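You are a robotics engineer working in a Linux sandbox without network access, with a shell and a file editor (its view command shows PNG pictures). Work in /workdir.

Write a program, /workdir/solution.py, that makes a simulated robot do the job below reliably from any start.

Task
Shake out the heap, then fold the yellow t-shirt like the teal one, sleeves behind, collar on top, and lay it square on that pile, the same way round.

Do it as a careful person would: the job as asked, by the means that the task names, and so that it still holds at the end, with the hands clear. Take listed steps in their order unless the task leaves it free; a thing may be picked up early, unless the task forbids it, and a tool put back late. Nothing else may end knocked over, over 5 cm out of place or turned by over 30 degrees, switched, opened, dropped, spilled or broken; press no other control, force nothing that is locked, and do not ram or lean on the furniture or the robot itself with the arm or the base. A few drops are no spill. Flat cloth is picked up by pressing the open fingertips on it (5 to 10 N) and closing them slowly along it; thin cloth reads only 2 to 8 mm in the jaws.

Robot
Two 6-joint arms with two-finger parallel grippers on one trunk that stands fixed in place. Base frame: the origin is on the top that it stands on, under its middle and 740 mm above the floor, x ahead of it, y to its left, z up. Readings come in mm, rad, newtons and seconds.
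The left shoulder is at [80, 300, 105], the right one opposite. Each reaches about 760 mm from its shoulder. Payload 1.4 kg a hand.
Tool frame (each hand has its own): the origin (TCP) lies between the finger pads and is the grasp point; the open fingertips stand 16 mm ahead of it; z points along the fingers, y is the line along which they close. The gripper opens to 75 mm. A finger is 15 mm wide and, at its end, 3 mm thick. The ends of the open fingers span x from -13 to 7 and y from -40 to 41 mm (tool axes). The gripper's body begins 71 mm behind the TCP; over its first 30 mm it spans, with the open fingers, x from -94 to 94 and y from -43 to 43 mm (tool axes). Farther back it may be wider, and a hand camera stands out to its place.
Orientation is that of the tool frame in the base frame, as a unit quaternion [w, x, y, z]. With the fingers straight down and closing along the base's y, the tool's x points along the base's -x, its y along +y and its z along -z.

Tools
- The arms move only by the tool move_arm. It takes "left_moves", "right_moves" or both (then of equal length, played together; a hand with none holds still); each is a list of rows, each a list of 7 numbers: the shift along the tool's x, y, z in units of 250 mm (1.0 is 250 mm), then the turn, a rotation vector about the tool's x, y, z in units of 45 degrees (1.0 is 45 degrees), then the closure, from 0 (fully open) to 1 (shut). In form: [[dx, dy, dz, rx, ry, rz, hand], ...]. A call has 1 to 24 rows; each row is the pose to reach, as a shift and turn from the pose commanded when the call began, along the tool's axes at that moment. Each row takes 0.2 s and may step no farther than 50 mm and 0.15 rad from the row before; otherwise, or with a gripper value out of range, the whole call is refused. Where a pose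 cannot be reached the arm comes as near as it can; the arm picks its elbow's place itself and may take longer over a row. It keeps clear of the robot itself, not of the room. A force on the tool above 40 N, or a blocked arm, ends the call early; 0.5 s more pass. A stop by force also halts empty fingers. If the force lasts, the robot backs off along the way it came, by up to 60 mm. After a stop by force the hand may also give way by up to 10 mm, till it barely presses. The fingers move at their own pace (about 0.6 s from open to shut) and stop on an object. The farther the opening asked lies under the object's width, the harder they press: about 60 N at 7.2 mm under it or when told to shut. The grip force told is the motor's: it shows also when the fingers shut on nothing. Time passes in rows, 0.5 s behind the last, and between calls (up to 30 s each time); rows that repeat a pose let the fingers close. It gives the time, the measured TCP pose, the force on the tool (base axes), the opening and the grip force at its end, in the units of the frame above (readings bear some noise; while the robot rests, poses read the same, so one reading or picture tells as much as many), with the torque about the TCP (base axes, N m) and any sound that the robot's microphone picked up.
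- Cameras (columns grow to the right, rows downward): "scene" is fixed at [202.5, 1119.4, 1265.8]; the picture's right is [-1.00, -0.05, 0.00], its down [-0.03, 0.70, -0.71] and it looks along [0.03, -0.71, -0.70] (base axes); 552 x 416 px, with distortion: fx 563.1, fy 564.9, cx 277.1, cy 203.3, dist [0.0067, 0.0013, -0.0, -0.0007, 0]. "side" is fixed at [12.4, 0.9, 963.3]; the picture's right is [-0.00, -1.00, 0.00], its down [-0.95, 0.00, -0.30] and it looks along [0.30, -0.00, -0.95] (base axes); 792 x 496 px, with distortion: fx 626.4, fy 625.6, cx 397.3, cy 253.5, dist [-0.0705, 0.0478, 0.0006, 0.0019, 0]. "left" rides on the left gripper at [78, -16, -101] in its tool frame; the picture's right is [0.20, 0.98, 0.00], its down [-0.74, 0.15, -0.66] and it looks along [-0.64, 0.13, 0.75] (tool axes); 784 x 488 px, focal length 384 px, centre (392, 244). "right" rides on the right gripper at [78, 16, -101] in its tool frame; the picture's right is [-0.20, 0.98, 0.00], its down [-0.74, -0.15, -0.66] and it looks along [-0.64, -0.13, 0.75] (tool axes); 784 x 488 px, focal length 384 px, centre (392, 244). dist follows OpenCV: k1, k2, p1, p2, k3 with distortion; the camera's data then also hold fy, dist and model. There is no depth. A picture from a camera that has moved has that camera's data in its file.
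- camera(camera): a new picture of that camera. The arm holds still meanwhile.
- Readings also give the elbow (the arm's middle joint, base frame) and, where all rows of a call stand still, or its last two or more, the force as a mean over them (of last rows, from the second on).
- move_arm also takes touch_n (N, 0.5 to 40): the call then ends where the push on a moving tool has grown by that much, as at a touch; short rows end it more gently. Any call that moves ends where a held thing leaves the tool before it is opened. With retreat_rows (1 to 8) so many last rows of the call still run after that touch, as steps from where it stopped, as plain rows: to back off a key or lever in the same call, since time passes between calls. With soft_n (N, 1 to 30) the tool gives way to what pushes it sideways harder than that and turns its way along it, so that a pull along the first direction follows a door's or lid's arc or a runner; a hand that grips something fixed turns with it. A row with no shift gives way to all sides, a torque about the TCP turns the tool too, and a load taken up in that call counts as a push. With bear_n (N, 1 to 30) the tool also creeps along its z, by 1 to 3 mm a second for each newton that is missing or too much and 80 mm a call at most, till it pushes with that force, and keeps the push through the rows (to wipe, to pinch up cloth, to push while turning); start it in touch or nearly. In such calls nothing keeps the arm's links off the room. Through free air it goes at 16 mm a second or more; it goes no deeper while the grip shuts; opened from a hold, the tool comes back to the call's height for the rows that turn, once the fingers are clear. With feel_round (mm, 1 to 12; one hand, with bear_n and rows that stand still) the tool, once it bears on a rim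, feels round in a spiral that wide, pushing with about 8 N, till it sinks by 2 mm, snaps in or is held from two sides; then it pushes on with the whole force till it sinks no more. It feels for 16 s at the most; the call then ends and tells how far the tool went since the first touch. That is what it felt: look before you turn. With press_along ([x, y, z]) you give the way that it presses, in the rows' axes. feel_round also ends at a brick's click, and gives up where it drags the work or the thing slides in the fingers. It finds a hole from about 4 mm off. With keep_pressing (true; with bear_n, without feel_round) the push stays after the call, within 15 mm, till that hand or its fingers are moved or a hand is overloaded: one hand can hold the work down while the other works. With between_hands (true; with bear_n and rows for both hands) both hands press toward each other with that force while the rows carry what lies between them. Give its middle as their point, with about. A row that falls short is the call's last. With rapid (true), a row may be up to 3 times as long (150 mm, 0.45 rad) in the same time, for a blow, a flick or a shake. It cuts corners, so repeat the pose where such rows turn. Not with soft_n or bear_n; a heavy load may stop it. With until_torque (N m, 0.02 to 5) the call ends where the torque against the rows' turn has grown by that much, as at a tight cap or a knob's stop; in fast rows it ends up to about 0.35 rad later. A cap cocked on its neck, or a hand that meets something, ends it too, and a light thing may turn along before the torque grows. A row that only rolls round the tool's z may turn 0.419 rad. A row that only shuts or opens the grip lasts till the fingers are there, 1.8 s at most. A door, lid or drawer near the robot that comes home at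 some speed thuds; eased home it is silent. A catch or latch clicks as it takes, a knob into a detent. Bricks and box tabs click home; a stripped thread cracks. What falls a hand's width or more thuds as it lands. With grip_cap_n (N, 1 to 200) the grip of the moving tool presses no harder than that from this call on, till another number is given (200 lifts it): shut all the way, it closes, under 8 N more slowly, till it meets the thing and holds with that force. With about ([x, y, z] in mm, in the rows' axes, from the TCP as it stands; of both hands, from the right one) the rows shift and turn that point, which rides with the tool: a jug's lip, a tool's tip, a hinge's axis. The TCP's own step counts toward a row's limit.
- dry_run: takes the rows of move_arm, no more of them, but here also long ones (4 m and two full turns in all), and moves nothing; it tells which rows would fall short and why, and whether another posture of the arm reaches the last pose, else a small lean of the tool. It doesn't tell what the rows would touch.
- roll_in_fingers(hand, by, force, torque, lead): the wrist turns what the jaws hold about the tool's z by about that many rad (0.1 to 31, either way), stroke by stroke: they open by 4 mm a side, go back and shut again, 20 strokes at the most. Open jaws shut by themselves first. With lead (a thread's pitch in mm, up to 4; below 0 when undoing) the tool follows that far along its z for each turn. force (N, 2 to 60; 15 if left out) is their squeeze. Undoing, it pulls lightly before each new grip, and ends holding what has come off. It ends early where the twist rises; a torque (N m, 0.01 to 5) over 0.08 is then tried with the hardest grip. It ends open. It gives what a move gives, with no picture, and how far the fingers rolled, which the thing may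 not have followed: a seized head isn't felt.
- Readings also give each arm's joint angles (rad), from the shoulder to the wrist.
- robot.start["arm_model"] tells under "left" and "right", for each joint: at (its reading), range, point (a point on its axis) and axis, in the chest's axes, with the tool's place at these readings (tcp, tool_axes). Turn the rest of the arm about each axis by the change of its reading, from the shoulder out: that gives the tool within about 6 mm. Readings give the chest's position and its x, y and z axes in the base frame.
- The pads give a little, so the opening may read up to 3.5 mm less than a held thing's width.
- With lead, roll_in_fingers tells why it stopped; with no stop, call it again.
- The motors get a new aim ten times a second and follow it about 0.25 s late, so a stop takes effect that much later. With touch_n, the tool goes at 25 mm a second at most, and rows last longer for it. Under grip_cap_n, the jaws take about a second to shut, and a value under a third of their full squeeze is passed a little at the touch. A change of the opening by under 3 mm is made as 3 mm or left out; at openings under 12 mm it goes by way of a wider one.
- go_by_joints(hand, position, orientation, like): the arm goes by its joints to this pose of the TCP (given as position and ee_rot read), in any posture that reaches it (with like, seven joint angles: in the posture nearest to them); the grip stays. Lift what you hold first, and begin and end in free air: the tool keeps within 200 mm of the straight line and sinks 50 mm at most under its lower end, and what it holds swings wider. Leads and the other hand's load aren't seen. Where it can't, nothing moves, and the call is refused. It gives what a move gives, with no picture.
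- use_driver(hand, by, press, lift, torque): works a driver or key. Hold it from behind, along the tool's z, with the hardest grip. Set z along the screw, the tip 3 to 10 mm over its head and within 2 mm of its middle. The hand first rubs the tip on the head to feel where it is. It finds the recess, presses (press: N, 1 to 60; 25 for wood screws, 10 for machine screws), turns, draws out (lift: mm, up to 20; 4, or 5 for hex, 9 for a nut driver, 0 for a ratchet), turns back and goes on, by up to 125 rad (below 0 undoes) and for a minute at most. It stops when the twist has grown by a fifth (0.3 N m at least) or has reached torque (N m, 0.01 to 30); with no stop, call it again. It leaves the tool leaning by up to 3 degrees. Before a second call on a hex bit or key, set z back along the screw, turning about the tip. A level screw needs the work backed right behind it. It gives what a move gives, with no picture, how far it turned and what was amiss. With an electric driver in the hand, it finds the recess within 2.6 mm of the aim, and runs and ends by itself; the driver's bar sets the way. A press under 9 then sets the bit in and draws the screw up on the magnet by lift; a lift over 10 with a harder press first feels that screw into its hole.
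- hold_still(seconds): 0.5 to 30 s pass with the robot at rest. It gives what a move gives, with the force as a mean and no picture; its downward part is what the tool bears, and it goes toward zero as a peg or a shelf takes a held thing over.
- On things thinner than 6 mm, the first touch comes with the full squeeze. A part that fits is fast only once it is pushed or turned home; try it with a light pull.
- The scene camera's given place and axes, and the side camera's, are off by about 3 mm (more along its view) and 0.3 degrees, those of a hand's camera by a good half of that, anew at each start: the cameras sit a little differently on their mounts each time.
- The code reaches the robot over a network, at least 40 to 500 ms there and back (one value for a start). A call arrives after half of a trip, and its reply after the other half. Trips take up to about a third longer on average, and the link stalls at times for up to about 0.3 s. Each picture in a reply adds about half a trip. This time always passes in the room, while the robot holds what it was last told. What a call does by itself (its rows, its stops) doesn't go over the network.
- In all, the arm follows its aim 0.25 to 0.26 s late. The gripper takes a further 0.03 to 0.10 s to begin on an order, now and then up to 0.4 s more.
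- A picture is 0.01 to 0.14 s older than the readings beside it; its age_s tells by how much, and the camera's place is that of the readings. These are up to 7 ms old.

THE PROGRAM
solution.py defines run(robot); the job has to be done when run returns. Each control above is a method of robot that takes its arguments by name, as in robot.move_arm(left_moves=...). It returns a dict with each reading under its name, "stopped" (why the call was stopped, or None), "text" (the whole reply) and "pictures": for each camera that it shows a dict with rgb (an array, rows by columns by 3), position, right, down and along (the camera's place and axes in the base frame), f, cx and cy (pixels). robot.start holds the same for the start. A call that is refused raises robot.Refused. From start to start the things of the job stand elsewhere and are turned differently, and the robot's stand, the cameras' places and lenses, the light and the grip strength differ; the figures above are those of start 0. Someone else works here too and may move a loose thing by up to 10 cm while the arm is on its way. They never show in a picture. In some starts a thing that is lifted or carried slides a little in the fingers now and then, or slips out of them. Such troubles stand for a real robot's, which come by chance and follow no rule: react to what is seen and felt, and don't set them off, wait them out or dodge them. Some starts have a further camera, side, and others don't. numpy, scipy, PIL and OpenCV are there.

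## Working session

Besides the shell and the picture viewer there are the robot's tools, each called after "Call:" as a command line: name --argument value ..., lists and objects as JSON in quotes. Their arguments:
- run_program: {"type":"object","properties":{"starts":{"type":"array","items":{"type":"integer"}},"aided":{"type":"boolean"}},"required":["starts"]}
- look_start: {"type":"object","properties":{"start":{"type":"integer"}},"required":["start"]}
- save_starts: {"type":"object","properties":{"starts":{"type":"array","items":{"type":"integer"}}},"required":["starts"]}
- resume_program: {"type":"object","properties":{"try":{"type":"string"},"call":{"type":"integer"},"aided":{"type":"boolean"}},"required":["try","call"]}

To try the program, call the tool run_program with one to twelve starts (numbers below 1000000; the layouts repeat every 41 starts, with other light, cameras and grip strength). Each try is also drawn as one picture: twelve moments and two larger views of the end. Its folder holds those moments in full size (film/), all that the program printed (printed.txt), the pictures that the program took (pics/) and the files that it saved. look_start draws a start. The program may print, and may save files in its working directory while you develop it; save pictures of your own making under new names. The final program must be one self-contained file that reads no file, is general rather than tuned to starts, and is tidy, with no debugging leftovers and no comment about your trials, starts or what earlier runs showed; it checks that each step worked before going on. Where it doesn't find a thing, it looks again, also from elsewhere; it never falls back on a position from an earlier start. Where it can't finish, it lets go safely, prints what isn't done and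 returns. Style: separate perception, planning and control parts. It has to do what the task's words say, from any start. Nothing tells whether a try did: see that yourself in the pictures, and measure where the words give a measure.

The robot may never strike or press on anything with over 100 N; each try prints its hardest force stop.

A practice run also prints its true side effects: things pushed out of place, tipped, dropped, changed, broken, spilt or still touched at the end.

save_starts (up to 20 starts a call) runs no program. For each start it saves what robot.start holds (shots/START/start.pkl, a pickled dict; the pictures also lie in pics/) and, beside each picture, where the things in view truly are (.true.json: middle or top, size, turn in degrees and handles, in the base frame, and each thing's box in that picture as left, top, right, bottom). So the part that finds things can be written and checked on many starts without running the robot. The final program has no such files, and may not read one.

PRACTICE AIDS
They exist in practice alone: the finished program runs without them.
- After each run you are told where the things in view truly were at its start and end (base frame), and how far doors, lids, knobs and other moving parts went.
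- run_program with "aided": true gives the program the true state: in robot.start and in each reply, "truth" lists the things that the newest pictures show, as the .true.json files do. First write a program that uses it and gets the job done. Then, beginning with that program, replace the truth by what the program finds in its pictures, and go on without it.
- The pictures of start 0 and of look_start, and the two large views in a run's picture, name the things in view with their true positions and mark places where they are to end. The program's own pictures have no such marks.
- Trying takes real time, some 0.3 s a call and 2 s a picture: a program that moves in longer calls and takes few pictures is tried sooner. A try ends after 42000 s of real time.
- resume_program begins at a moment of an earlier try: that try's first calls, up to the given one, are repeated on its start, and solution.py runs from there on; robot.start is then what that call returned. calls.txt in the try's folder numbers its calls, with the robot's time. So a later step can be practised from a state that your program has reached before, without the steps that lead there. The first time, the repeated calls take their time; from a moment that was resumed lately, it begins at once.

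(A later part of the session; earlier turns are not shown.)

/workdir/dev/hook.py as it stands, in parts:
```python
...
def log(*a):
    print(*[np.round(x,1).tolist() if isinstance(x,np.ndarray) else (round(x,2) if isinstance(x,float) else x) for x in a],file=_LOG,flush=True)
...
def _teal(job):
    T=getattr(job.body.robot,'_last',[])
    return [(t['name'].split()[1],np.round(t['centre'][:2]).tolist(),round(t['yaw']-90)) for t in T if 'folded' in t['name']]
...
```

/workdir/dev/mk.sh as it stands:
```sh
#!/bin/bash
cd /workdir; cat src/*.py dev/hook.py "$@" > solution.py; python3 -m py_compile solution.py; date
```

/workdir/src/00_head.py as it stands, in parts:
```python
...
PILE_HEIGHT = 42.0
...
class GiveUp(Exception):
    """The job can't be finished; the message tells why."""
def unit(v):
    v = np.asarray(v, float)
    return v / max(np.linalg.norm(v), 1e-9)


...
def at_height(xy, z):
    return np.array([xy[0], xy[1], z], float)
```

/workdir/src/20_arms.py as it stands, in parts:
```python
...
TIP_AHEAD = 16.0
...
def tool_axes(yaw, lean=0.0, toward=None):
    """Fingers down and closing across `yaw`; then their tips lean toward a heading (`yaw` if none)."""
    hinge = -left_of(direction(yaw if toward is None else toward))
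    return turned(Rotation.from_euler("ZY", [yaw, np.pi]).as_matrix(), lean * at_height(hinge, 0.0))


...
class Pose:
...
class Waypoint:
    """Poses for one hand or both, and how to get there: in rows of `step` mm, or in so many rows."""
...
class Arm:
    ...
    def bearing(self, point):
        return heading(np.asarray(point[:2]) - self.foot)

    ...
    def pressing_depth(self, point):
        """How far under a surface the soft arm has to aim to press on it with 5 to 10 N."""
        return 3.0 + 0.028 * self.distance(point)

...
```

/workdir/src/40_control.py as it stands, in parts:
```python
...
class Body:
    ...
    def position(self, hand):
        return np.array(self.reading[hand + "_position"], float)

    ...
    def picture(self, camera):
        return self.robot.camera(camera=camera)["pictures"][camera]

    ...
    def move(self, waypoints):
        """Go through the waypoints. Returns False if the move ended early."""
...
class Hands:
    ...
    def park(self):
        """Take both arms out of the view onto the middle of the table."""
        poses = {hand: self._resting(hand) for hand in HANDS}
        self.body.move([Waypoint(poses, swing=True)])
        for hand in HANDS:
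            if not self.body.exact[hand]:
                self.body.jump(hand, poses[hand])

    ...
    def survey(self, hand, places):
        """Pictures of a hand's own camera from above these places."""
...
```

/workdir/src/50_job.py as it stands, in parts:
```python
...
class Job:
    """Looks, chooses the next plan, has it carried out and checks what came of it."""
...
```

```bash
cd /workdir && cat src/40_control.py
```

```text
# ----------------------------------------------------------------------------------------------
# Control: moves
# ----------------------------------------------------------------------------------------------

class Line:
    """A move of the TCP, straight or swinging round the arm's foot; the tool turns as the joints would take it."""

    def __init__(self, arm, start, goal, swing=False):
        self.arm, self.start, self.swing = arm, start, swing
        self.first, reached, _ = arm.nearest(start)
        self.last, self.goal, _ = arm.nearest(goal)
        self.offset = turn_between(reached.axes, start.axes)
        self.length = np.linalg.norm(self.goal.position - start.position)
        self.turn = np.linalg.norm(turn_between(start.axes, self.goal.axes))

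    def at(self, part):
        if part >= 1:
            return self.goal
        ends, weights = (self.start.position, self.goal.position), (1 - part, part)
        position = np.dot(weights, ends)
        if self.swing:
            distance = np.dot(weights, [self.arm.distance(end) for end in ends])
            position[:2] = self.arm.foot + distance * direction(np.dot(weights, [self.arm.bearing(end) for end in ends]))
        joints = np.dot(weights, (self.first, self.last))
        wanted = Pose(position, self.arm.forward(joints)[1], np.dot(weights, (self.start.grip, self.goal.grip)))
        pose = self.arm.nearest(wanted, joints)[1]
        return replace(pose, axes=turned(pose.axes, (1 - part) * self.offset))


class Body:
    """Both arms: keeps the commanded poses and turns paths in the base frame into rows."""

    ROWS_A_CALL = 24

    def __init__(self, robot):
        self.robot = robot
        self.reading = robot.start
        chest = np.array(robot.start["chest position"])
        self.arms = {hand: Arm(robot.start["arm_model"][hand], chest) for hand in HANDS}
        self.pose, self.exact = {}, {}
        for hand in HANDS:
            self._take_measured_pose(hand)

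    def gap(self, hand):
        return self.reading[hand + "_finger_gap"]

    def position(self, hand):
        return np.array(self.reading[hand + "_position"], float)

    def squeezes(self, hand):
        return self.reading[hand + "_finger_force"] > 8

    def holds(self, hand):
        return self.pose[hand].grip == SHUT and self.gap(hand) > 0.6

    def picture(self, camera):
        return self.robot.camera(camera=camera)["pictures"][camera]

    def _take_measured_pose(self, hand):
        w, x, y, z = self.reading[hand + "_ee_rot"]
        grip = SHUT if self.squeezes(hand) else grip_for(self.gap(hand))
        self.pose[hand] = Pose(self.position(hand), Rotation.from_quat([x, y, z, w]).as_matrix(), grip)
        self.exact[hand] = False

    def jump(self, hand, pose):
        """Go through free air by the joints; this also makes the commanded pose known exactly."""
        joints, pose, _ = self.arms[hand].nearest(pose)
        x, y, z, w = Rotation.from_matrix(pose.axes).as_quat()
        self.reading = self.robot.go_by_joints(
            hand=hand, position=pose.position.tolist(), orientation=[w, x, y, z],
            like=np.insert(joints, 2, 0.0).tolist())
        if self.reading["stopped"]:
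            self._take_measured_pose(hand)
        else:
            self.pose[hand], self.exact[hand] = replace(pose, grip=self.pose[hand].grip), True

    def move(self, waypoints):
        """Go through the waypoints. Returns False if the move ended early."""
        for rapid, group in groupby(waypoints, key=lambda waypoint: waypoint.rapid):
            rows = self._rows(list(group), rapid)
            while rows:
                count = self._rows_in_call(rows)
                if not self._play(rows[:count], rapid):
                    return False
                rows = rows[count:]
        return True

    def _rows(self, waypoints, rapid):
        hands = [hand for hand in HANDS if any(hand in waypoint.poses for waypoint in waypoints)]
        longest, widest = (148.0, 0.42) if rapid else (49.0, 0.14)
        rows, now = [], dict(self.pose)
        for waypoint in waypoints:
            lines = {h: Line(self.arms[h], now[h], waypoint.poses.get(h, now[h]), waypoint.swing) for h in hands}
            length = max(line.length for line in lines.values())
            count = int(np.ceil(max(waypoint.rows or length / waypoint.step, length / longest,
                                    max(line.turn for line in lines.values()) / widest, 1)))
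            while True:
                part = [{h: line.at((k + 1) / count) for h, line in lines.items()} for k in range(count)]
                excess = max(max(np.linalg.norm(turn_between(a[h].axes, b[h].axes)) / widest,
                                 np.linalg.norm(a[h].position - b[h].position) / longest)
                             for a, b in zip([now] + part, part) for h in hands)
                if excess <= 1:
                    break
                if count > 100:
                    raise GiveUp("an arm finds no smooth way to its next place")
                count = max(count + 1, int(count * min(excess, 2.0)))
            rows += part
            now.update(part[-1])
        return rows

    def _rows_in_call(self, rows):
        """A call takes a limited number of rows, and well under half a turn in all."""
        for count, row in enumerate(rows[:self.ROWS_A_CALL]):
            if any(np.linalg.norm(turn_between(self.pose[h].axes, pose.axes)) > 2.0 for h, pose in row.items()):
                return count
        return self.ROWS_A_CALL

    def _moves(self, rows):
        moves = {}
        for hand in rows[0]:
            start = self.pose[hand]
            moves[hand + "_moves"] = [
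                np.r_[start.axes.T @ (row[hand].position - start.position) / 250.0,
                      start.axes.T @ turn_between(start.axes, row[hand].axes) / (np.pi / 4),
                      np.clip(row[hand].grip, OPEN, SHUT)].tolist() for row in rows]
        return moves

    def _play(self, rows, rapid):
        self.reading = self.robot.move_arm(**self._moves(rows), **({"rapid": True} if rapid else {}))
        astray = any(np.linalg.norm(self.position(h) - pose.position) > 40 for h, pose in rows[-1].items())
        if self.reading["stopped"] or "out of reach" in self.reading["text"] or astray:
            for hand in rows[0]:
                self._take_measured_pose(hand)
            return False
        self.pose.update(rows[-1])
        return True


# ----------------------------------------------------------------------------------------------
# Control: handling cloth
# ----------------------------------------------------------------------------------------------

class Hands:
    """Carries out plans: goes there, pinches, follows the path and lets go."""

    def __init__(self, body):
        self.body = body

    def _resting(self, hand):
        pose = Pose(np.array([190.0, SIDE[hand] * 540.0, 230.0]), tool_axes(SIDE[hand] * deg(62), deg(30)))
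        return replace(pose, grip=self.body.pose[hand].grip)

    def park(self):
        """Take both arms out of the view onto the middle of the table."""
        poses = {hand: self._resting(hand) for hand in HANDS}
        self.body.move([Waypoint(poses, swing=True)])
        for hand in HANDS:
            if not self.body.exact[hand]:
                self.body.jump(hand, poses[hand])

    def uncover_pile(self):
        """Swing the left arm over the middle of the table, out of the view onto the pile."""
        pose = Pose(np.array([215.0, -110.0, 200.0]), tool_axes(deg(-69), deg(35)), self.body.pose["left"].grip)
        self.body.move([Waypoint({"left": pose, "right": self._resting("right")}, swing=True)])

    def survey(self, hand, places):
        """Pictures of a hand's own camera from above these places."""
        arm, pictures = self.body.arms[hand], []
        for place in places:
            pose = arm.stance(at_height(place, 165.0), arm.bearing(place), OPEN)
            self.body.move([Waypoint({hand: pose}, swing=True), Waypoint({hand: pose}, rows=2)])
            pictures.append(self.body.picture(hand))
        return pictures

    def hover(self, plan):
        """Bring the open hands above their grasps."""
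        grip = grip_for(plan.bite)
        way = [replace(w, poses={h: replace(pose, grip=grip) for h, pose in w.poses.items()}) for w in plan.approach]
        above = {h: replace(grasp.pose.moved([0, 0, plan.hover]), grip=grip) for h, grasp in plan.grasps.items()}
        return self.body.move(way + [Waypoint(above, swing=not way)])

    def pinch(self, plan):
        """Pinch the cloth; a hand that gets too little of it tries again, harder and farther in."""
        empty = list(plan.grasps)
        for attempt in range(3):
            if not self.body.move(self._pinch_way(plan, empty, attempt)):
                return False
            empty = [hand for hand in plan.grasps if self.body.gap(hand) < plan.least_gap]
            if not empty:
                return True
        return False

    def _pinch_way(self, plan, hands, attempt):
        """Press the open fingertips on the cloth, close them slowly and lift a little."""
        def at(height, closed, drawn, rows=1):
            gap, poses = plan.bite * (1 - closed), {}
            for hand in hands:
                pose, inward = plan.grasps[hand].pose, plan.grasps[hand].inward
                depth = self.body.arms[hand].pressing_depth(pose.position) + 4.0 * attempt
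                shift = at_height((7.0 * attempt + drawn * plan.draw) * inward, fingertip_drop(pose.axes, gap) - depth)
                poses[hand] = replace(pose.moved(shift + [0, 0, height]), grip=grip_for(gap))
            return Waypoint(poses, rows=rows)

        return [at(34, 0, 0, 3), at(0, 0, 0, 2), at(-2, 0, 0.15), at(0, 0.3, 0.45),
                at(-2, 0.6, 0.8), at(0, 1, 1), at(0, 1, 1), at(3, 1, 1), at(7, 1, 1), at(25, 1, 1)]

    def follow(self, plan, path):
        """Go along a path; if the cloth is lost on the way, take what is still held back to where it lay."""
        if self.body.move(path) and all(self.body.holds(hand) for hand in plan.grasps):
            return True
        if any(self.body.holds(hand) for hand in plan.grasps):
            self.body.move([Waypoint({h: replace(grasp.pose.moved([0, 0, 45]), grip=SHUT)
                                      for h, grasp in plan.grasps.items()}, swing=True)])
        return False

    def let_go(self, away):
        """Open a little and draw the fingers off the cloth, each hand by its shift; then open and rise."""
        def at(part, height, rows, extra=0.0):
            return Waypoint({h: replace(start[h].moved(at_height(part * np.asarray(shift), height)),
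                                        grip=grip_for(gaps[h] + extra)) for h, shift in away.items()}, rows=rows)

        start, gaps = dict(self.body.pose), {h: self.body.gap(h) + 13.0 for h in away}
        if not self.body.move([at(0.1, 0, 1), at(0.2, 0, 1), at(1, 4, 3), at(1, 30, 1, 8), at(1, 75, 1, 16)]):
            self.rise(away)

    def rise(self, hands):
        """Open and go straight up."""
        for height in (4.0, 70.0):
            self.body.move([Waypoint({h: replace(self.body.pose[h].moved([0, 0, height]), grip=grip_for(45.0))
                                      for h in hands}, rows=3)])
```

Call:
run_program --starts '[14,17,18,23,33,13,22,28,31,38,43,77777]' --aided true

```text
start 14: the program ran to its end; ended at 167 s after 77 calls; force stops 0; side effects: none; picture: runs/041_start14/film.png
truly, at the start (base frame, mm): yellow t-shirt middle [333.0, -121.0, 32.0], its own corners (two of the hem, then the upper outer ends) [[254.0, -125.0, 1.0], [326.0, -116.0, 1.0], [382.0, -219.0, 1.0], [278.0, -44.0, 1.0]], the middle of its top edge [417.0, -143.0, 5.0], 20% lying open; folded red t-shirt middle [191.0, 536.0, 10.0], turned 73.0 degrees; folded teal t-shirt middle [189.0, 538.0, 31.0], turned 76.0 degrees
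truly, at the end (base frame, mm): yellow t-shirt middle [333.0, -121.0, 32.0], its own corners (two of the hem, then the upper outer ends) [[254.0, -125.0, 1.0], [326.0, -116.0, 1.0], [382.0, -219.0, 1.0], [278.0, -44.0, 1.0]], the middle of its top edge [417.0, -143.0, 5.0], 20% lying open; folded teal t-shirt middle [225.0, 525.0, 31.0], turned 85.0 degrees; folded red t-shirt middle [225.0, 528.0, 10.0], turned 82.0 degrees
Not done: the yellow t-shirt is not shaken out (shift test only).

start 17: the program ran to its end; ended at 90 s after 42 calls; force stops 0; side effects: none; picture: runs/041_start17/film.png
truly, at the start (base frame, mm): yellow t-shirt middle [333.0, -121.0, 32.0], its own corners (two of the hem, then the upper outer ends) [[254.0, -125.0, 1.0], [326.0, -116.0, 1.0], [382.0, -219.0, 1.0], [278.0, -44.0, 1.0]], the middle of its top edge [417.0, -143.0, 5.0], 20% lying open; folded red t-shirt middle [214.0, 533.0, 10.0], turned 67.0 degrees; folded teal t-shirt middle [213.0, 540.0, 31.0], turned 70.0 degrees
truly, at the end (base frame, mm): yellow t-shirt middle [333.0, -121.0, 32.0], its own corners (two of the hem, then the upper outer ends) [[254.0, -125.0, 1.0], [326.0, -116.0, 1.0], [382.0, -219.0, 1.0], [278.0, -44.0, 1.0]], the middle of its top edge [417.0, -143.0, 5.0], 20% lying open; folded teal t-shirt middle [245.0, 539.0, 31.0], turned 80.0 degrees; folded red t-shirt middle [245.0, 542.0, 10.0], turned 77.0 degrees
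Not done: the yellow t-shirt is not shaken out (shift test only).

start 18: the program ran to its end; ended at 155 s after 61 calls; force stops 0; side effects: none; picture: runs/041_start18/film.png
truly, at the start (base frame, mm): yellow t-shirt middle [333.0, -121.0, 32.0], its own corners (two of the hem, then the upper outer ends) [[254.0, -125.0, 1.0], [326.0, -116.0, 1.0], [382.0, -219.0, 1.0], [278.0, -44.0, 1.0]], the middle of its top edge [417.0, -143.0, 5.0], 20% lying open; folded red t-shirt middle [222.0, 562.0, 10.0], turned 77.0 degrees; folded teal t-shirt middle [220.0, 561.0, 31.0], turned 79.0 degrees
truly, at the end (base frame, mm): yellow t-shirt middle [333.0, -121.0, 32.0], its own corners (two of the hem, then the upper outer ends) [[254.0, -125.0, 1.0], [326.0, -116.0, 1.0], [382.0, -219.0, 1.0], [278.0, -44.0, 1.0]], the middle of its top edge [417.0, -143.0, 5.0], 20% lying open; folded teal t-shirt middle [227.0, 567.0, 31.0], turned 81.0 degrees; folded red t-shirt middle [227.0, 560.0, 10.0], turned 78.0 degrees
Not done: the yellow t-shirt is not shaken out (shift test only).

start 23: the program ran to its end; ended at 88 s after 40 calls; force stops 0; side effects: none; picture: runs/041_start23/film.png
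truly, at the start (base frame, mm): yellow t-shirt middle [327.0, -139.0, 32.0], its own corners (two of the hem, then the upper outer ends) [[406.0, -135.0, 1.0], [334.0, -144.0, 1.0], [278.0, -41.0, 1.0], [382.0, -216.0, 1.0]], the middle of its top edge [243.0, -117.0, 5.0], 21% lying open; folded red t-shirt middle [246.0, 563.0, 10.0], turned 68.0 degrees; folded teal t-shirt middle [244.0, 570.0, 31.0], turned 70.0 degrees
truly, at the end (base frame, mm): yellow t-shirt middle [327.0, -139.0, 32.0], its own corners (two of the hem, then the upper outer ends) [[406.0, -135.0, 1.0], [334.0, -144.0, 1.0], [278.0, -41.0, 1.0], [382.0, -216.0, 1.0]], the middle of its top edge [243.0, -117.0, 5.0], 21% lying open; folded teal t-shirt middle [267.0, 562.0, 31.0], turned 73.0 degrees; folded red t-shirt middle [268.0, 557.0, 10.0], turned 71.0 degrees
Not done: the yellow t-shirt is not shaken out (shift test only).

start 33: the program ran to its end; ended at 143 s after 60 calls; force stops 0; side effects: none; picture: runs/041_start33/film.png
truly, at the start (base frame, mm): yellow t-shirt middle [327.0, -139.0, 32.0], its own corners (two of the hem, then the upper outer ends) [[406.0, -135.0, 1.0], [334.0, -144.0, 1.0], [278.0, -41.0, 1.0], [382.0, -216.0, 1.0]], the middle of its top edge [243.0, -117.0, 5.0], 21% lying open; folded red t-shirt middle [205.0, 560.0, 10.0], turned 91.0 degrees; folded teal t-shirt middle [205.0, 565.0, 31.0], turned 93.0 degrees
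truly, at the end (base frame, mm): yellow t-shirt middle [327.0, -139.0, 32.0], its own corners (two of the hem, then the upper outer ends) [[406.0, -135.0, 1.0], [334.0, -144.0, 1.0], [278.0, -41.0, 1.0], [382.0, -216.0, 1.0]], the middle of its top edge [243.0, -117.0, 5.0], 21% lying open; folded teal t-shirt middle [217.0, 564.0, 31.0], turned 98.0 degrees; folded red t-shirt middle [215.0, 559.0, 10.0], turned 95.0 degrees
Not done: the yellow t-shirt is not shaken out (shift test only).

start 13: the program ran to its end; ended at 184 s after 80 calls; force stops 0; side effects: none; picture: runs/041_start13/film.png
truly, at the start (base frame, mm): yellow t-shirt middle [327.0, -239.0, 32.0], its own corners (two of the hem, then the upper outer ends) [[406.0, -235.0, 1.0], [334.0, -244.0, 1.0], [278.0, -141.0, 1.0], [382.0, -316.0, 1.0]], the middle of its top edge [243.0, -217.0, 5.0], 21% lying open; folded teal t-shirt middle [322.0, 374.0, 31.0], turned 121.0 degrees; folded red t-shirt middle [326.0, 376.0, 10.0], turned 119.0 degrees
truly, at the end (base frame, mm): yellow t-shirt middle [327.0, -239.0, 32.0], its own corners (two of the hem, then the upper outer ends) [[406.0, -235.0, 1.0], [334.0, -244.0, 1.0], [278.0, -141.0, 1.0], [382.0, -316.0, 1.0]], the middle of its top edge [243.0, -217.0, 5.0], 21% lying open; folded teal t-shirt middle [292.0, 345.0, 31.0], turned 124.0 degrees; folded red t-shirt middle [297.0, 347.0, 10.0], turned 121.0 degrees
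Not done: the yellow t-shirt is not shaken out (shift test only).

start 22: the program ran to its end; ended at 50 s after 22 calls; force stops 0; side effects: none; picture: runs/041_start22/film.png
truly, at the start (base frame, mm): yellow t-shirt middle [327.0, -239.0, 32.0], its own corners (two of the hem, then the upper outer ends) [[406.0, -235.0, 1.0], [334.0, -244.0, 1.0], [278.0, -141.0, 1.0], [382.0, -316.0, 1.0]], the middle of its top edge [243.0, -217.0, 5.0], 21% lying open; folded teal t-shirt middle [337.0, 322.0, 31.0], turned 117.0 degrees; folded red t-shirt middle [340.0, 322.0, 10.0], turned 114.0 degrees
truly, at the end (base frame, mm): yellow t-shirt middle [327.0, -239.0, 32.0], its own corners (two of the hem, then the upper outer ends) [[406.0, -235.0, 1.0], [334.0, -244.0, 1.0], [278.0, -141.0, 1.0], [382.0, -316.0, 1.0]], the middle of its top edge [243.0, -217.0, 5.0], 21% lying open; folded teal t-shirt middle [343.0, 291.0, 31.0], turned 105.0 degrees; folded red t-shirt middle [339.0, 301.0, 10.0], turned 107.0 degrees
Not done: the yellow t-shirt is not shaken out (shift test only).

start 28: the program ran to its end; ended at 84 s after 39 calls; force stops 0; side effects: none; picture: runs/041_start28/film.png
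truly, at the start (base frame, mm): yellow t-shirt middle [327.0, -239.0, 32.0], its own corners (two of the hem, then the upper outer ends) [[406.0, -235.0, 1.0], [334.0, -244.0, 1.0], [278.0, -141.0, 1.0], [382.0, -316.0, 1.0]], the middle of its top edge [243.0, -217.0, 5.0], 21% lying open; folded teal t-shirt middle [349.0, 468.0, 31.0], turned 105.0 degrees; folded red t-shirt middle [350.0, 459.0, 10.0], turned 102.0 degrees
truly, at the end (base frame, mm): yellow t-shirt middle [327.0, -239.0, 32.0], its own corners (two of the hem, then the upper outer ends) [[406.0, -235.0, 1.0], [334.0, -244.0, 1.0], [278.0, -141.0, 1.0], [382.0, -316.0, 1.0]], the middle of its top edge [243.0, -217.0, 5.0], 21% lying open; folded teal t-shirt middle [342.0, 463.0, 31.0], turned 109.0 degrees; folded red t-shirt middle [342.0, 459.0, 10.0], turned 107.0 degrees
Not done: the yellow t-shirt is not shaken out (shift test only).

start 31: the program ran to its end; ended at 174 s after 74 calls; force stops 0; side effects: none; picture: runs/041_start31/film.png
truly, at the start (base frame, mm): yellow t-shirt middle [333.0, -221.0, 32.0], its own corners (two of the hem, then the upper outer ends) [[254.0, -225.0, 1.0], [326.0, -216.0, 1.0], [382.0, -319.0, 1.0], [278.0, -144.0, 1.0]], the middle of its top edge [417.0, -243.0, 5.0], 20% lying open; folded teal t-shirt middle [351.0, 460.0, 31.0], turned 89.0 degrees; folded red t-shirt middle [353.0, 459.0, 10.0], turned 86.0 degrees
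truly, at the end (base frame, mm): yellow t-shirt middle [333.0, -221.0, 32.0], its own corners (two of the hem, then the upper outer ends) [[254.0, -225.0, 1.0], [326.0, -216.0, 1.0], [382.0, -319.0, 1.0], [278.0, -144.0, 1.0]], the middle of its top edge [417.0, -243.0, 5.0], 20% lying open; folded teal t-shirt middle [339.0, 450.0, 31.0], turned 93.0 degrees; folded red t-shirt middle [339.0, 458.0, 10.0], turned 92.0 degrees
Not done: the yellow t-shirt is not shaken out (shift test only).

start 38: the program ran to its end; ended at 193 s after 82 calls; force stops 0; side effects: child pile was pushed out of place; picture: runs/041_start38/film.png
truly, at the start (base frame, mm): yellow t-shirt middle [333.0, -221.0, 32.0], its own corners (two of the hem, then the upper outer ends) [[254.0, -225.0, 1.0], [326.0, -216.0, 1.0], [382.0, -319.0, 1.0], [278.0, -144.0, 1.0]], the middle of its top edge [417.0, -243.0, 5.0], 20% lying open; folded teal t-shirt middle [344.0, 441.0, 31.0], turned 109.0 degrees; folded red t-shirt middle [346.0, 435.0, 10.0], turned 106.0 degrees
truly, at the end (base frame, mm): yellow t-shirt middle [333.0, -221.0, 32.0], its own corners (two of the hem, then the upper outer ends) [[254.0, -225.0, 1.0], [326.0, -216.0, 1.0], [382.0, -319.0, 1.0], [278.0, -144.0, 1.0]], the middle of its top edge [417.0, -243.0, 5.0], 20% lying open; folded teal t-shirt middle [375.0, 446.0, 31.0], turned 157.0 degrees; folded red t-shirt middle [371.0, 422.0, 10.0], turned 152.0 degrees
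Not done: the yellow t-shirt is not shaken out (shift test only).

start 43: the program ran to its end; ended at 209 s after 98 calls; force stops 0; side effects: child pile was pushed out of place; picture: runs/041_start43/film.png
truly, at the start (base frame, mm): yellow t-shirt middle [327.0, -139.0, 32.0], its own corners (two of the hem, then the upper outer ends) [[406.0, -135.0, 1.0], [334.0, -144.0, 1.0], [278.0, -41.0, 1.0], [382.0, -216.0, 1.0]], the middle of its top edge [243.0, -117.0, 5.0], 21% lying open; folded teal t-shirt middle [244.0, 514.0, 31.0], turned 95.0 degrees; folded red t-shirt middle [243.0, 508.0, 10.0], turned 92.0 degrees
truly, at the end (base frame, mm): yellow t-shirt middle [327.0, -139.0, 32.0], its own corners (two of the hem, then the upper outer ends) [[406.0, -135.0, 1.0], [334.0, -144.0, 1.0], [278.0, -41.0, 1.0], [382.0, -216.0, 1.0]], the middle of its top edge [243.0, -117.0, 5.0], 21% lying open; folded teal t-shirt middle [274.0, 551.0, 31.0], turned -169.0 degrees; folded red t-shirt middle [284.0, 549.0, 10.0], turned -171.0 degrees
Not done: the yellow t-shirt is not shaken out (shift test only).

start 77777: the program ran to its end; ended at 184 s after 91 calls; force stops 0; side effects: child pile was pushed out of place; child pile was pushed out of place; picture: runs/041_start77777/film.png
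truly, at the start (base frame, mm): yellow t-shirt middle [327.0, -139.0, 32.0], its own corners (two of the hem, then the upper outer ends) [[406.0, -135.0, 1.0], [334.0, -144.0, 1.0], [278.0, -41.0, 1.0], [382.0, -216.0, 1.0]], the middle of its top edge [243.0, -117.0, 5.0], 21% lying open; folded teal t-shirt middle [245.0, 495.0, 31.0], turned 94.0 degrees; folded red t-shirt middle [244.0, 490.0, 10.0], turned 91.0 degrees
truly, at the end (base frame, mm): yellow t-shirt middle [327.0, -139.0, 32.0], its own corners (two of the hem, then the upper outer ends) [[406.0, -135.0, 1.0], [334.0, -144.0, 1.0], [278.0, -41.0, 1.0], [382.0, -216.0, 1.0]], the middle of its top edge [243.0, -117.0, 5.0], 21% lying open; folded teal t-shirt middle [255.0, 447.0, 10.0], turned 89.0 degrees; folded red t-shirt middle [240.0, 636.0, 10.0], turned 84.0 degrees
Not done: the yellow t-shirt is not shaken out (shift test only).
```

```bash
cd /workdir; for s in 14 13 31 38 43 77777; do echo "== $s"; grep -E "STROKE|TRUE|BACK|pile |leant|reach|REFUSED|stopp" runs/041_start$s/log.txt | cut -c1-170; done
```

```text
== 14
TRUE [('teal', [189.0, 538.0], -14), ('red', [191.0, 536.0], -17)]
pile mid [182.0, 542.0] up 168 L 229 W 189 over 0
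STROKE draw from mid [182.0, 542.0] up 16 to mid [295.0, 265.0] up 17 goal mid [295.0, 265.0] up 17
TRUE [('teal', [283.0, 280.0], -13), ('red', [285.0, 280.0], -15)]
pile mid [277.0, 282.0] up 172 L 229 W 189 over 0
STROKE draw from mid [277.0, 282.0] up 17 to mid [295.0, 265.0] up 17 goal mid [295.0, 265.0] up 17
TRUE [('teal', [284.0, 278.0], -12), ('red', [285.0, 278.0], -15)]
pile mid [277.0, 280.0] up 172 L 229 W 189 over 0
STROKE draw from mid [277.0, 280.0] up 17 to mid [295.0, 265.0] up 17 goal mid [295.0, 265.0] up 17
TRUE [('teal', [284.0, 275.0], -11), ('red', [285.0, 276.0], -14)]
pile mid [277.0, 275.0] up 172 L 229 W 189 over 0
STROKE draw from mid [277.0, 275.0] up 17 to mid [295.0, 265.0] up 17 goal mid [295.0, 265.0] up 17
TRUE [('teal', [284.0, 275.0], -12), ('red', [286.0, 276.0], -14)]
pile mid [278.0, 276.0] up 172 L 229 W 189 over 0
STROKE draw from mid [278.0, 276.0] up 17 to mid [295.0, 265.0] up 17 goal mid [295.0, 265.0] up 17
TRUE [('teal', [285.0, 274.0], -11), ('red', [286.0, 275.0], -14)]
pile mid [278.0, 271.0] up 171 L 229 W 189 over 0
STROKE draw from mid [278.0, 271.0] up 17 to mid [295.0, 265.0] up 17 goal mid [295.0, 265.0] up 17
TRUE [('teal', [285.0, 274.0], -12), ('red', [286.0, 275.0], -14)]
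pile mid [278.0, 273.0] up 172 L 229 W 189 over 0
STROKE push from mid [278.0, 273.0] up 17 to mid [234.0, 395.0] up -16 goal mid [182.0, 542.0] up 16
TRUE [('teal', [267.0, 401.0], 17), ('red', [267.0, 394.0], 14)]
pile mid [257.0, 400.0] up -158 L 229 W 189 over 0
STROKE push from mid [257.0, 400.0] up -15 to mid [215.0, 480.0] up -15 goal mid [182.0, 542.0] up 16
TRUE [('teal', [235.0, 480.0], 24), ('red', [236.0, 480.0], 22)]
pile mid [226.0, 475.0] up -152 L 229 W 189 over 0
STROKE push from mid [226.0, 475.0] up -15 to mid [184.0, 543.0] up 17 goal mid [182.0, 542.0] up 16
#67 t=151.4 real 4 move_arm n=23 | l [174, 422, 24] gap 75.0/0 F [2, -3, 0]  left hand out of reach, approached as far as the arm can: row 17 (row 17: the arm would meet 
#69 t=153.6 real 1 move_arm n=3 | l [169, 424, 49] gap 45.0/0 F [1, 0, 0]  left hand out of reach, approached as far as the arm can: row 2 (row 2: the arm would meet the 
TRUE [('teal', [225.0, 525.0], -5), ('red', [225.0, 528.0], -8)]
pile mid [217.0, 528.0] up 177 L 229 W 189 over 0
STROKE push from mid [217.0, 528.0] up 17 to None goal mid [182.0, 542.0] up 16
BACK mid [217.0, 528.0] up 177 L 229 W 189 over 0 mid [182.0, 542.0] up 168 L 229 W 189 over 0
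TRUE [('teal', [225.0, 525.0], -5), ('red', [225.0, 528.0], -8)]
== 13
TRUE [('teal', [322.0, 374.0], 31), ('red', [326.0, 376.0], 29)]
pile mid [319.0, 370.0] up -147 L 229 W 189 over 0
STROKE draw from mid [319.0, 370.0] up -14 to mid [319.0, 265.0] up -17 goal mid [319.0, 265.0] up -17
TRUE [('teal', [322.0, 278.0], 15), ('red', [323.0, 269.0], 13)]
pile mid [319.0, 275.0] up -162 L 229 W 189 over 0
STROKE draw from mid [319.0, 275.0] up -16 to mid [319.0, 265.0] up -17 goal mid [319.0, 265.0] up -17
TRUE [('teal', [322.0, 277.0], 15), ('red', [323.0, 269.0], 12)]
pile mid [320.0, 272.0] up -166 L 229 W 189 over 0
STROKE draw from mid [320.0, 272.0] up -16 to mid [319.0, 265.0] up -17 goal mid [319.0, 265.0] up -17
TRUE [('teal', [320.0, 277.0], 13), ('red', [322.0, 268.0], 11)]
pile mid [318.0, 273.0] up -165 L 229 W 189 over 0
STROKE draw from mid [318.0, 273.0] up -16 to mid [319.0, 265.0] up -17 goal mid [319.0, 265.0] up -17
TRUE [('teal', [320.0, 276.0], 12), ('red', [321.0, 267.0], 10)]
pile mid [318.0, 269.0] up -169 L 229 W 189 over 0
STROKE push from mid [318.0, 269.0] up -16 to mid [314.0, 370.0] up -14 goal mid [319.0, 370.0] up -14
TRUE [('teal', [292.0, 345.0], 34), ('red', [297.0, 347.0], 31)]
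pile mid [292.0, 338.0] up -147 L 229 W 189 over 0
STROKE push from mid [292.0, 338.0] up -14 to mid [286.0, 363.0] up -14 goal mid [319.0, 370.0] up -14
TRUE [('teal', [292.0, 345.0], 34), ('red', [297.0, 347.0], 31)]
pile mid [292.0, 337.0] up -147 L 229 W 189 over 0
STROKE push from mid [292.0, 337.0] up -14 to mid [286.0, 363.0] up -14 goal mid [319.0, 370.0] up -14
TRUE [('teal', [292.0, 345.0], 34), ('red', [297.0, 347.0], 31)]
pile mid [292.0, 338.0] up -147 L 229 W 189 over 0
STROKE push from mid [292.0, 338.0] up -14 to mid [286.0, 363.0] up -14 goal mid [319.0, 370.0] up -14
TRUE [('teal', [292.0, 345.0], 34), ('red', [297.0, 347.0], 31)]
pile mid [292.0, 338.0] up -147 L 229 W 189 over 0
STROKE push from mid [292.0, 338.0] up -14 to mid [286.0, 363.0] up -14 goal mid [319.0, 370.0] up -14
TRUE [('teal', [292.0, 345.0], 34), ('red', [297.0, 347.0], 31)]
pile mid [292.0, 337.0] up -147 L 229 W 189 over 0
STROKE push from mid [292.0, 337.0] up -14 to mid [286.0, 363.0] up -14 goal mid [319.0, 370.0] up -14
TRUE [('teal', [292.0, 345.0], 34), ('red', [297.0, 347.0], 31)]
pile mid [292.0, 337.0] up -147 L 229 W 189 over 0
BACK mid [292.0, 337.0] up -147 L 229 W 189 over 0 mid [319.0, 370.0] up -147 L 229 W 189 over 0
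TRUE [('teal', [292.0, 345.0], 34), ('red', [297.0, 347.0], 31)]
== 31
TRUE [('teal', [351.0, 460.0], -1), ('red', [353.0, 459.0], -4)]
pile mid [357.0, 459.0] up -178 L 229 W 189 over 0
STROKE draw from mid [357.0, 459.0] up -17 to mid [335.0, 265.0] up -17 goal mid [335.0, 265.0] up -17
TRUE [('teal', [334.0, 287.0], -3), ('red', [338.0, 312.0], -5)]
pile mid [334.0, 283.0] up 180 L 229 W 189 over 0
STROKE draw from mid [334.0, 283.0] up 18 to mid [335.0, 265.0] up -17 goal mid [335.0, 265.0] up -17
TRUE [('teal', [334.0, 286.0], -3), ('red', [338.0, 311.0], -5)]
pile mid [333.0, 282.0] up -180 L 229 W 189 over 0
STROKE draw from mid [333.0, 282.0] up -18 to mid [335.0, 265.0] up -17 goal mid [335.0, 265.0] up -17
TRUE [('teal', [334.0, 285.0], -3), ('red', [338.0, 310.0], -5)]
pile mid [333.0, 279.0] up 178 L 229 W 189 over 0
STROKE push from mid [333.0, 279.0] up 17 to mid [348.0, 390.0] up 17 goal mid [357.0, 459.0] up -17
TRUE [('teal', [339.0, 380.0], -6), ('red', [343.0, 393.0], -7)]
pile mid [339.0, 374.0] up 177 L 229 W 189 over 0
STROKE push from mid [339.0, 374.0] up 17 to mid [357.0, 459.0] up -17 goal mid [357.0, 459.0] up -17
TRUE [('teal', [340.0, 444.0], 3), ('red', [340.0, 452.0], 2)]
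pile mid [343.0, 438.0] up -176 L 229 W 189 over 0
STROKE push from mid [343.0, 438.0] up -17 to mid [350.0, 461.0] up -17 goal mid [357.0, 459.0] up -17
TRUE [('teal', [340.0, 448.0], 3), ('red', [339.0, 456.0], 2)]
pile mid [343.0, 443.0] up -176 L 229 W 189 over 0
STROKE push from mid [343.0, 443.0] up -17 to mid [349.0, 462.0] up -17 goal mid [357.0, 459.0] up -17
TRUE [('teal', [339.0, 450.0], 3), ('red', [339.0, 458.0], 2)]
pile mid [344.0, 444.0] up -176 L 229 W 189 over 0
STROKE push from mid [344.0, 444.0] up -17 to mid [349.0, 462.0] up -17 goal mid [357.0, 459.0] up -17
TRUE [('teal', [339.0, 450.0], 3), ('red', [339.0, 458.0], 2)]
pile mid [344.0, 444.0] up -176 L 229 W 189 over 0
STROKE push from mid [344.0, 444.0] up -17 to mid [349.0, 462.0] up -17 goal mid [357.0, 459.0] up -17
TRUE [('teal', [339.0, 450.0], 3), ('red', [339.0, 458.0], 2)]
pile mid [343.0, 445.0] up -176 L 229 W 189 over 0
BACK mid [343.0, 445.0] up -176 L 229 W 189 over 0 mid [357.0, 459.0] up -178 L 229 W 189 over 0
TRUE [('teal', [339.0, 450.0], 3), ('red', [339.0, 458.0], 2)]
== 38
TRUE [('teal', [344.0, 441.0], 19), ('red', [346.0, 435.0], 16)]
pile None
TRUE [('teal', [344.0, 441.0], 19), ('red', [346.0, 435.0], 16)]
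pile mid [357.0, 460.0] up 21 L 229 W 189 over 0
STROKE draw from mid [357.0, 460.0] up 2 to mid [335.0, 265.0] up 8 goal mid [335.0, 265.0] up 17
TRUE [('teal', [346.0, 269.0], 45), ('red', [353.0, 271.0], 42)]
pile None
TRUE [('teal', [346.0, 269.0], 45), ('red', [353.0, 271.0], 42)]
pile mid [365.0, 281.0] up 45 L 229 W 189 over 0
STROKE draw from mid [365.0, 281.0] up 4 to mid [335.0, 265.0] up 10 goal mid [335.0, 265.0] up 17
TRUE [('teal', [346.0, 267.0], 47), ('red', [353.0, 269.0], 44)]
pile None
TRUE [('teal', [346.0, 267.0], 47), ('red', [353.0, 269.0], 44)]
pile None
STROKE draw from mid [335.0, 265.0] up 10 to mid [335.0, 265.0] up 16 goal mid [335.0, 265.0] up 17
TRUE [('teal', [337.0, 266.0], 64), ('red', [346.0, 268.0], 61)]
pile None
TRUE [('teal', [337.0, 266.0], 64), ('red', [346.0, 268.0], 61)]
pile None
STROKE push from mid [335.0, 265.0] up 16 to mid [349.0, 391.0] up 17 goal mid [357.0, 460.0] up 2
TRUE [('teal', [353.0, 408.0], 75), ('red', [354.0, 391.0], 71)]
pile None
TRUE [('teal', [353.0, 408.0], 75), ('red', [354.0, 391.0], 71)]
pile mid [341.0, 443.0] up 169 L 229 W 189 over 0
STROKE push from mid [341.0, 443.0] up 16 to mid [355.0, 462.0] up 15 goal mid [357.0, 460.0] up 2
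TRUE [('teal', [375.0, 446.0], 67), ('red', [371.0, 422.0], 62)]
pile None
TRUE [('teal', [375.0, 446.0], 67), ('red', [371.0, 422.0], 62)]
pile mid [365.0, 485.0] up 160 L 229 W 189 over 0
STROKE push from mid [365.0, 485.0] up 16 to None goal mid [357.0, 460.0] up 2
BACK mid [365.0, 485.0] up 160 L 229 W 189 over 0 mid [357.0, 460.0] up 21 L 229 W 189 over 0
TRUE [('teal', [375.0, 446.0], 67), ('red', [371.0, 422.0], 62)]
== 43
TRUE [('teal', [244.0, 514.0], 5), ('red', [243.0, 508.0], 2)]
pile None
TRUE [('teal', [244.0, 514.0], 5), ('red', [243.0, 508.0], 2)]
pile mid [246.0, 537.0] up 96 L 229 W 189 over 0
STROKE draw from mid [246.0, 537.0] up 9 to mid [295.0, 265.0] up 15 goal mid [295.0, 265.0] up 17
TRUE [('teal', [323.0, 265.0], 54), ('red', [331.0, 267.0], 52)]
pile mid [301.0, 293.0] up 147 L 229 W 189 over 0
STROKE draw from mid [301.0, 293.0] up 14 to mid [295.0, 265.0] up 17 goal mid [295.0, 265.0] up 17
TRUE [('teal', [325.0, 250.0], 59), ('red', [332.0, 252.0], 56)]
pile mid [301.0, 276.0] up 152 L 229 W 189 over 0
STROKE draw from mid [301.0, 276.0] up 15 to mid [295.0, 265.0] up 17 goal mid [295.0, 265.0] up 17
TRUE [('teal', [325.0, 248.0], 59), ('red', [332.0, 250.0], 57)]
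pile mid [298.0, 270.0] up 153 L 229 W 189 over 0
STROKE draw from mid [298.0, 270.0] up 15 to mid [295.0, 265.0] up 17 goal mid [295.0, 265.0] up 17
TRUE [('teal', [324.0, 247.0], 61), ('red', [333.0, 250.0], 58)]
pile mid [299.0, 273.0] up 154 L 229 W 189 over 0
STROKE draw from mid [299.0, 273.0] up 15 to mid [295.0, 265.0] up 17 goal mid [295.0, 265.0] up 17
TRUE [('teal', [324.0, 247.0], 62), ('red', [333.0, 250.0], 59)]
pile mid [299.0, 273.0] up 155 L 229 W 189 over 0
STROKE draw from mid [299.0, 273.0] up 15 to mid [295.0, 265.0] up 17 goal mid [295.0, 265.0] up 17
TRUE [('teal', [324.0, 247.0], 63), ('red', [333.0, 250.0], 60)]
pile mid [299.0, 272.0] up 155 L 229 W 189 over 0
STROKE push from mid [299.0, 272.0] up 15 to mid [273.0, 399.0] up -16 goal mid [246.0, 537.0] up 9
TRUE [('teal', [343.0, 417.0], -257), ('red', [350.0, 419.0], -260)]
pile None
TRUE [('teal', [343.0, 417.0], -257), ('red', [350.0, 419.0], -260)]
pile mid [310.0, 416.0] up -164 L 229 W 189 over 0
STROKE push from mid [310.0, 416.0] up -16 to mid [279.0, 475.0] up -15 goal mid [246.0, 537.0] up 9
TRUE [('teal', [311.0, 493.0], -236), ('red', [308.0, 499.0], -240)]
pile None
TRUE [('teal', [311.0, 493.0], -236), ('red', [308.0, 499.0], -240)]
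pile mid [282.0, 481.0] up -142 L 229 W 189 over 0
STROKE push from mid [282.0, 481.0] up -14 to mid [246.0, 537.0] up -16 goal mid [246.0, 537.0] up 9
TRUE [('teal', [274.0, 551.0], -259), ('red', [284.0, 549.0], -261)]
pile None
TRUE [('teal', [274.0, 551.0], -259), ('red', [284.0, 549.0], -261)]
pile mid [247.0, 528.0] up -167 L 229 W 189 over 0
STROKE push from mid [247.0, 528.0] up -16 to None goal mid [246.0, 537.0] up 9
BACK mid [247.0, 528.0] up -167 L 229 W 189 over 0 mid [246.0, 537.0] up 96 L 229 W 189 over 0
TRUE [('teal', [274.0, 551.0], -259), ('red', [284.0, 549.0], -261)]
== 77777
TRUE [('teal', [245.0, 495.0], 4), ('red', [244.0, 490.0], 1)]
pile None
TRUE [('teal', [245.0, 495.0], 4), ('red', [244.0, 490.0], 1)]
pile None
pile mid [250.0, 465.0] up -176 L 229 W 189 over 0
STROKE draw from mid [250.0, 465.0] up -17 to mid [295.0, 265.0] up -17 goal mid [295.0, 265.0] up -17
TRUE [('red', [245.0, 485.0], 2), ('teal', [284.0, 301.0], 5)]
pile mid [281.0, 305.0] up -171 L 229 W 189 over 0
STROKE draw from mid [281.0, 305.0] up -17 to mid [295.0, 265.0] up -17 goal mid [295.0, 265.0] up -17
TRUE [('red', [245.0, 485.0], 2), ('teal', [284.0, 301.0], 5)]
pile mid [281.0, 305.0] up -171 L 229 W 189 over 0
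STROKE draw from mid [281.0, 305.0] up -17 to mid [295.0, 265.0] up -17 goal mid [295.0, 265.0] up -17
TRUE [('red', [245.0, 485.0], 2), ('teal', [284.0, 301.0], 5)]
pile mid [281.0, 305.0] up -171 L 229 W 189 over 0
STROKE draw from mid [281.0, 305.0] up -17 to mid [295.0, 265.0] up -17 goal mid [295.0, 265.0] up -17
TRUE [('red', [245.0, 485.0], 2), ('teal', [284.0, 301.0], 5)]
pile mid [281.0, 305.0] up -171 L 229 W 189 over 0
STROKE draw from mid [281.0, 305.0] up -17 to mid [295.0, 265.0] up -17 goal mid [295.0, 265.0] up -17
TRUE [('red', [245.0, 485.0], 2), ('teal', [284.0, 301.0], 5)]
pile mid [281.0, 305.0] up -171 L 229 W 189 over 0
STROKE draw from mid [281.0, 305.0] up -17 to mid [295.0, 265.0] up -17 goal mid [295.0, 265.0] up -17
TRUE [('red', [245.0, 485.0], 2), ('teal', [284.0, 301.0], 5)]
pile mid [281.0, 305.0] up -171 L 229 W 189 over 0
STROKE push from mid [281.0, 305.0] up -17 to mid [263.0, 396.0] up -16 goal mid [250.0, 465.0] up -17
TRUE [('red', [236.0, 559.0], 1), ('teal', [271.0, 378.0], 5)]
pile None
TRUE [('red', [236.0, 559.0], 1), ('teal', [271.0, 378.0], 5)]
pile None
STROKE push from mid [263.0, 396.0] up -16 to mid [250.0, 465.0] up -17 goal mid [250.0, 465.0] up -17
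TRUE [('red', [240.0, 636.0], -6), ('teal', [255.0, 447.0], -1)]
pile None
TRUE [('red', [240.0, 636.0], -6), ('teal', [255.0, 447.0], -1)]
pile None
BACK mid [250.0, 465.0] up -176 L 229 W 189 over 0 mid [250.0, 465.0] up -176 L 229 W 189 over 0
TRUE [('teal', [255.0, 447.0], -1), ('red', [240.0, 636.0], -6)]
```

```bash
cd /workdir && for s in 77777 31 28 14; do echo "== $s"; grep -A4 -m1 "STROKE draw" runs/041_start$s/log.txt | cut -c1-200; done; ls runs/041_start77777 runs/041_start77777/film; cat runs/041_start77777/calls.txt | sed -n 15,26p | cut -c1-200
```

```text
== 77777
STROKE draw from mid [250.0, 465.0] up -17 to mid [295.0, 265.0] up -17 goal mid [295.0, 265.0] up -17
#20 t=33.8 real 7 move_arm n=24 | l [292, 270, 40] gap 75.0/0 F [-2, 0, 0] 
#21 t=35.2 real 2 move_arm n=4 | l [298, 267, 134] gap 75.0/0 F [-2, 1, -2] 
#22 t=38.4 real 2 move_arm n=12 | l [213, -105, 200] gap 75.0/0 F [0, 0, -1] | r [189, -539, 230] gap 75.0/0 F [1, 0, 0] 
#23 t=None cam side open=0.21 top=111.0 own=[[406, -135, 1], [334, -144, 1], [278, -41, 1], [382, -216, 1]] neck=[243, -117, 5]
== 31
STROKE draw from mid [357.0, 459.0] up -17 to mid [335.0, 265.0] up -17 goal mid [335.0, 265.0] up -17
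#8 t=16.5 real 7 move_arm n=24 | l [348, 314, 53] gap 74.5/0 F [1, 6, 10] 
#9 t=18.7 real 4 move_arm n=8 | l [334, 270, 133] gap 75.1/0 F [0, 0, -2] 
#10 t=21.9 real 3 move_arm n=12 | l [212, -104, 201] gap 75.1/0 F [0, 2, -1] | r [190, -540, 228] gap 75.1/0 F [0, 0, 1] 
#11 t=None cam side open=0.2 top=111.0 own=[[254, -225, 1], [326, -216, 1], [382, -319, 1], [278, -144, 1]] neck=[417, -243, 5]
== 28
STROKE draw from mid [346.0, 472.0] up -16 to mid [335.0, 265.0] up -17 goal mid [335.0, 265.0] up -17
#8 t=16.1 real 7 move_arm n=24 | l [344, 295, 52] gap 74.7/0 F [1, 4, 9] 
#9 t=18.1 real 4 move_arm n=7 | l [335, 268, 133] gap 75.0/0 F [0, 1, 0] 
#10 t=20.9 real 2 move_arm n=11 | l [219, -103, 200] gap 75.0/0 F [0, 0, 1] | r [190, -540, 230] gap 75.0/0 F [0, 0, 2] 
#11 t=None cam side open=0.21 top=111.0 own=[[406, -235, 1], [334, -244, 1], [278, -141, 1], [382, -316, 1]] neck=[243, -217, 5]
== 14
STROKE draw from mid [182.0, 542.0] up 16 to mid [295.0, 265.0] up 17 goal mid [295.0, 265.0] up 17
#8 t=16.1 real 7 move_arm n=24 | l [265, 346, 53] gap 74.8/0 F [-1, 2, 8] 
#9 t=18.6 real 5 move_arm n=10 | l [293, 269, 134] gap 75.0/0 F [-1, 0, -1] 
#10 t=22.1 real 3 move_arm n=14 | l [214, -103, 200] gap 75.0/0 F [0, 2, -2] | r [189, -540, 229] gap 75.0/0 F [2, -1, 2] 
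#11 t=None cam side open=0.2 top=111.0 own=[[254, -125, 1], [326, -116, 1], [382, -219, 1], [278, -44, 1]] neck=[417, -143, 5]
runs/041_start77777:
calls.txt
film
film.png
log.txt
pics
printed.txt
solution.py

runs/041_start77777/film:
00_0s.png
01_15s.png
02_22s.png
03_34s.png
04_58s.png
05_73s.png
06_95s.png
07_111s.png
08_138s.png
09_151s.png
10_176s.png
11_184s.png
15 24.4 s camera
16 26.3 s move_arm
17 26.4 s camera
18 28.1 s move_arm
19 28.2 s camera
20 33.8 s move_arm
21 35.2 s move_arm
22 38.4 s move_arm
23 38.5 s camera
24 42.9 s move_arm
25 44.1 s move_arm
26 44.2 s camera
```

View /workdir/runs/041_start77777/film.png

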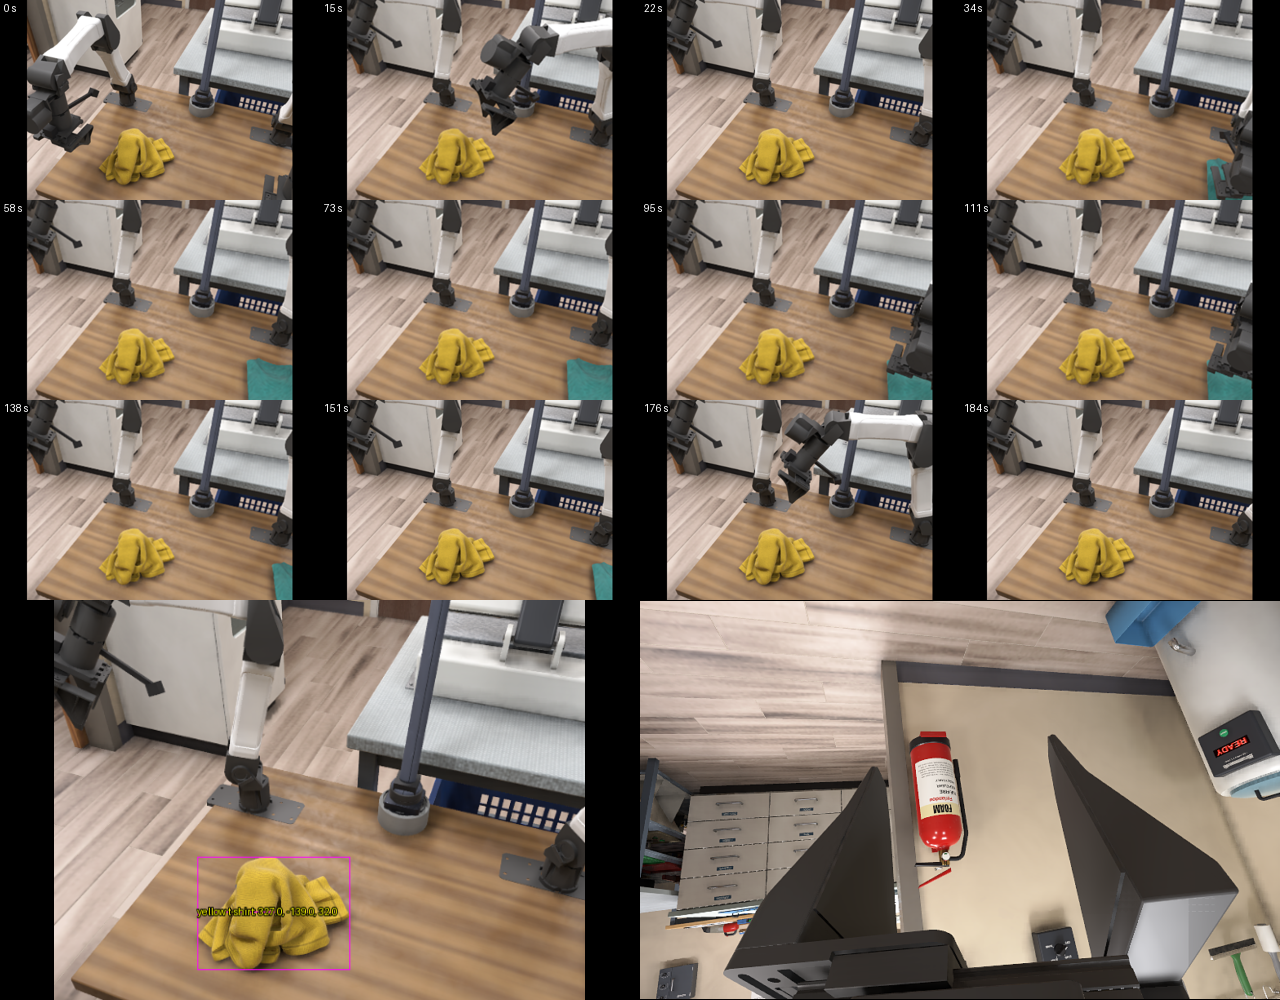

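```bash
cd /workdir && cat > dev/e25.py <<'E'
def _state(job):
    job.body.picture('left')
    return {n:(np.array(c),y) for n,c,y in _teal(job)}
def _do(job):
    b=job.body; arm=b.arms['left']
    job.hands.park()
    job.hands.survey('left',[(280.,500.)])
    S=_state(job)
    log('S0',{k:(v[0].tolist(),v[1]) for k,v in S.items()})
    for k,f in enumerate((3.2,2.4,1.8,1.2)):
        p=S['teal'][0].astype(float); d=unit(np.array([310.,200.])-p)*75
        def at(part,height=None,**pace):
            place=p+part*d
            height=-f*arm.pressing_depth(place) if height is None else height
            return Waypoint({'left':Pose(at_height(place,PILE_HEIGHT+TIP_AHEAD+height),tool_axes(arm.bearing(p)))},**pace)
        b.move([at(0,80,swing=True),at(0,14),at(0,rows=3),at(0,rows=2)]); F0=b.reading['left_ft_force']
        b.move([at(1,step=20.)]); F1=b.reading['left_ft_force']; P1=b.position('left')
        b.move([at(1,80,rows=4)])
        N=_state(job)
        log('RES f',f,'F',F0,F1,'lag',P1[:2]-p-d,*[f"{n} {np.round((N[n][0]-S[n][0])@unit(d))}" for n in ('teal','red') if n in N and n in S])
        S.update(N)
    raise GiveUp('test')
Job.do=_do
Job.wind_up=lambda s: None
E
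dev/mk.sh dev/e25.py
```

```text
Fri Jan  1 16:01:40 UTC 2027
```

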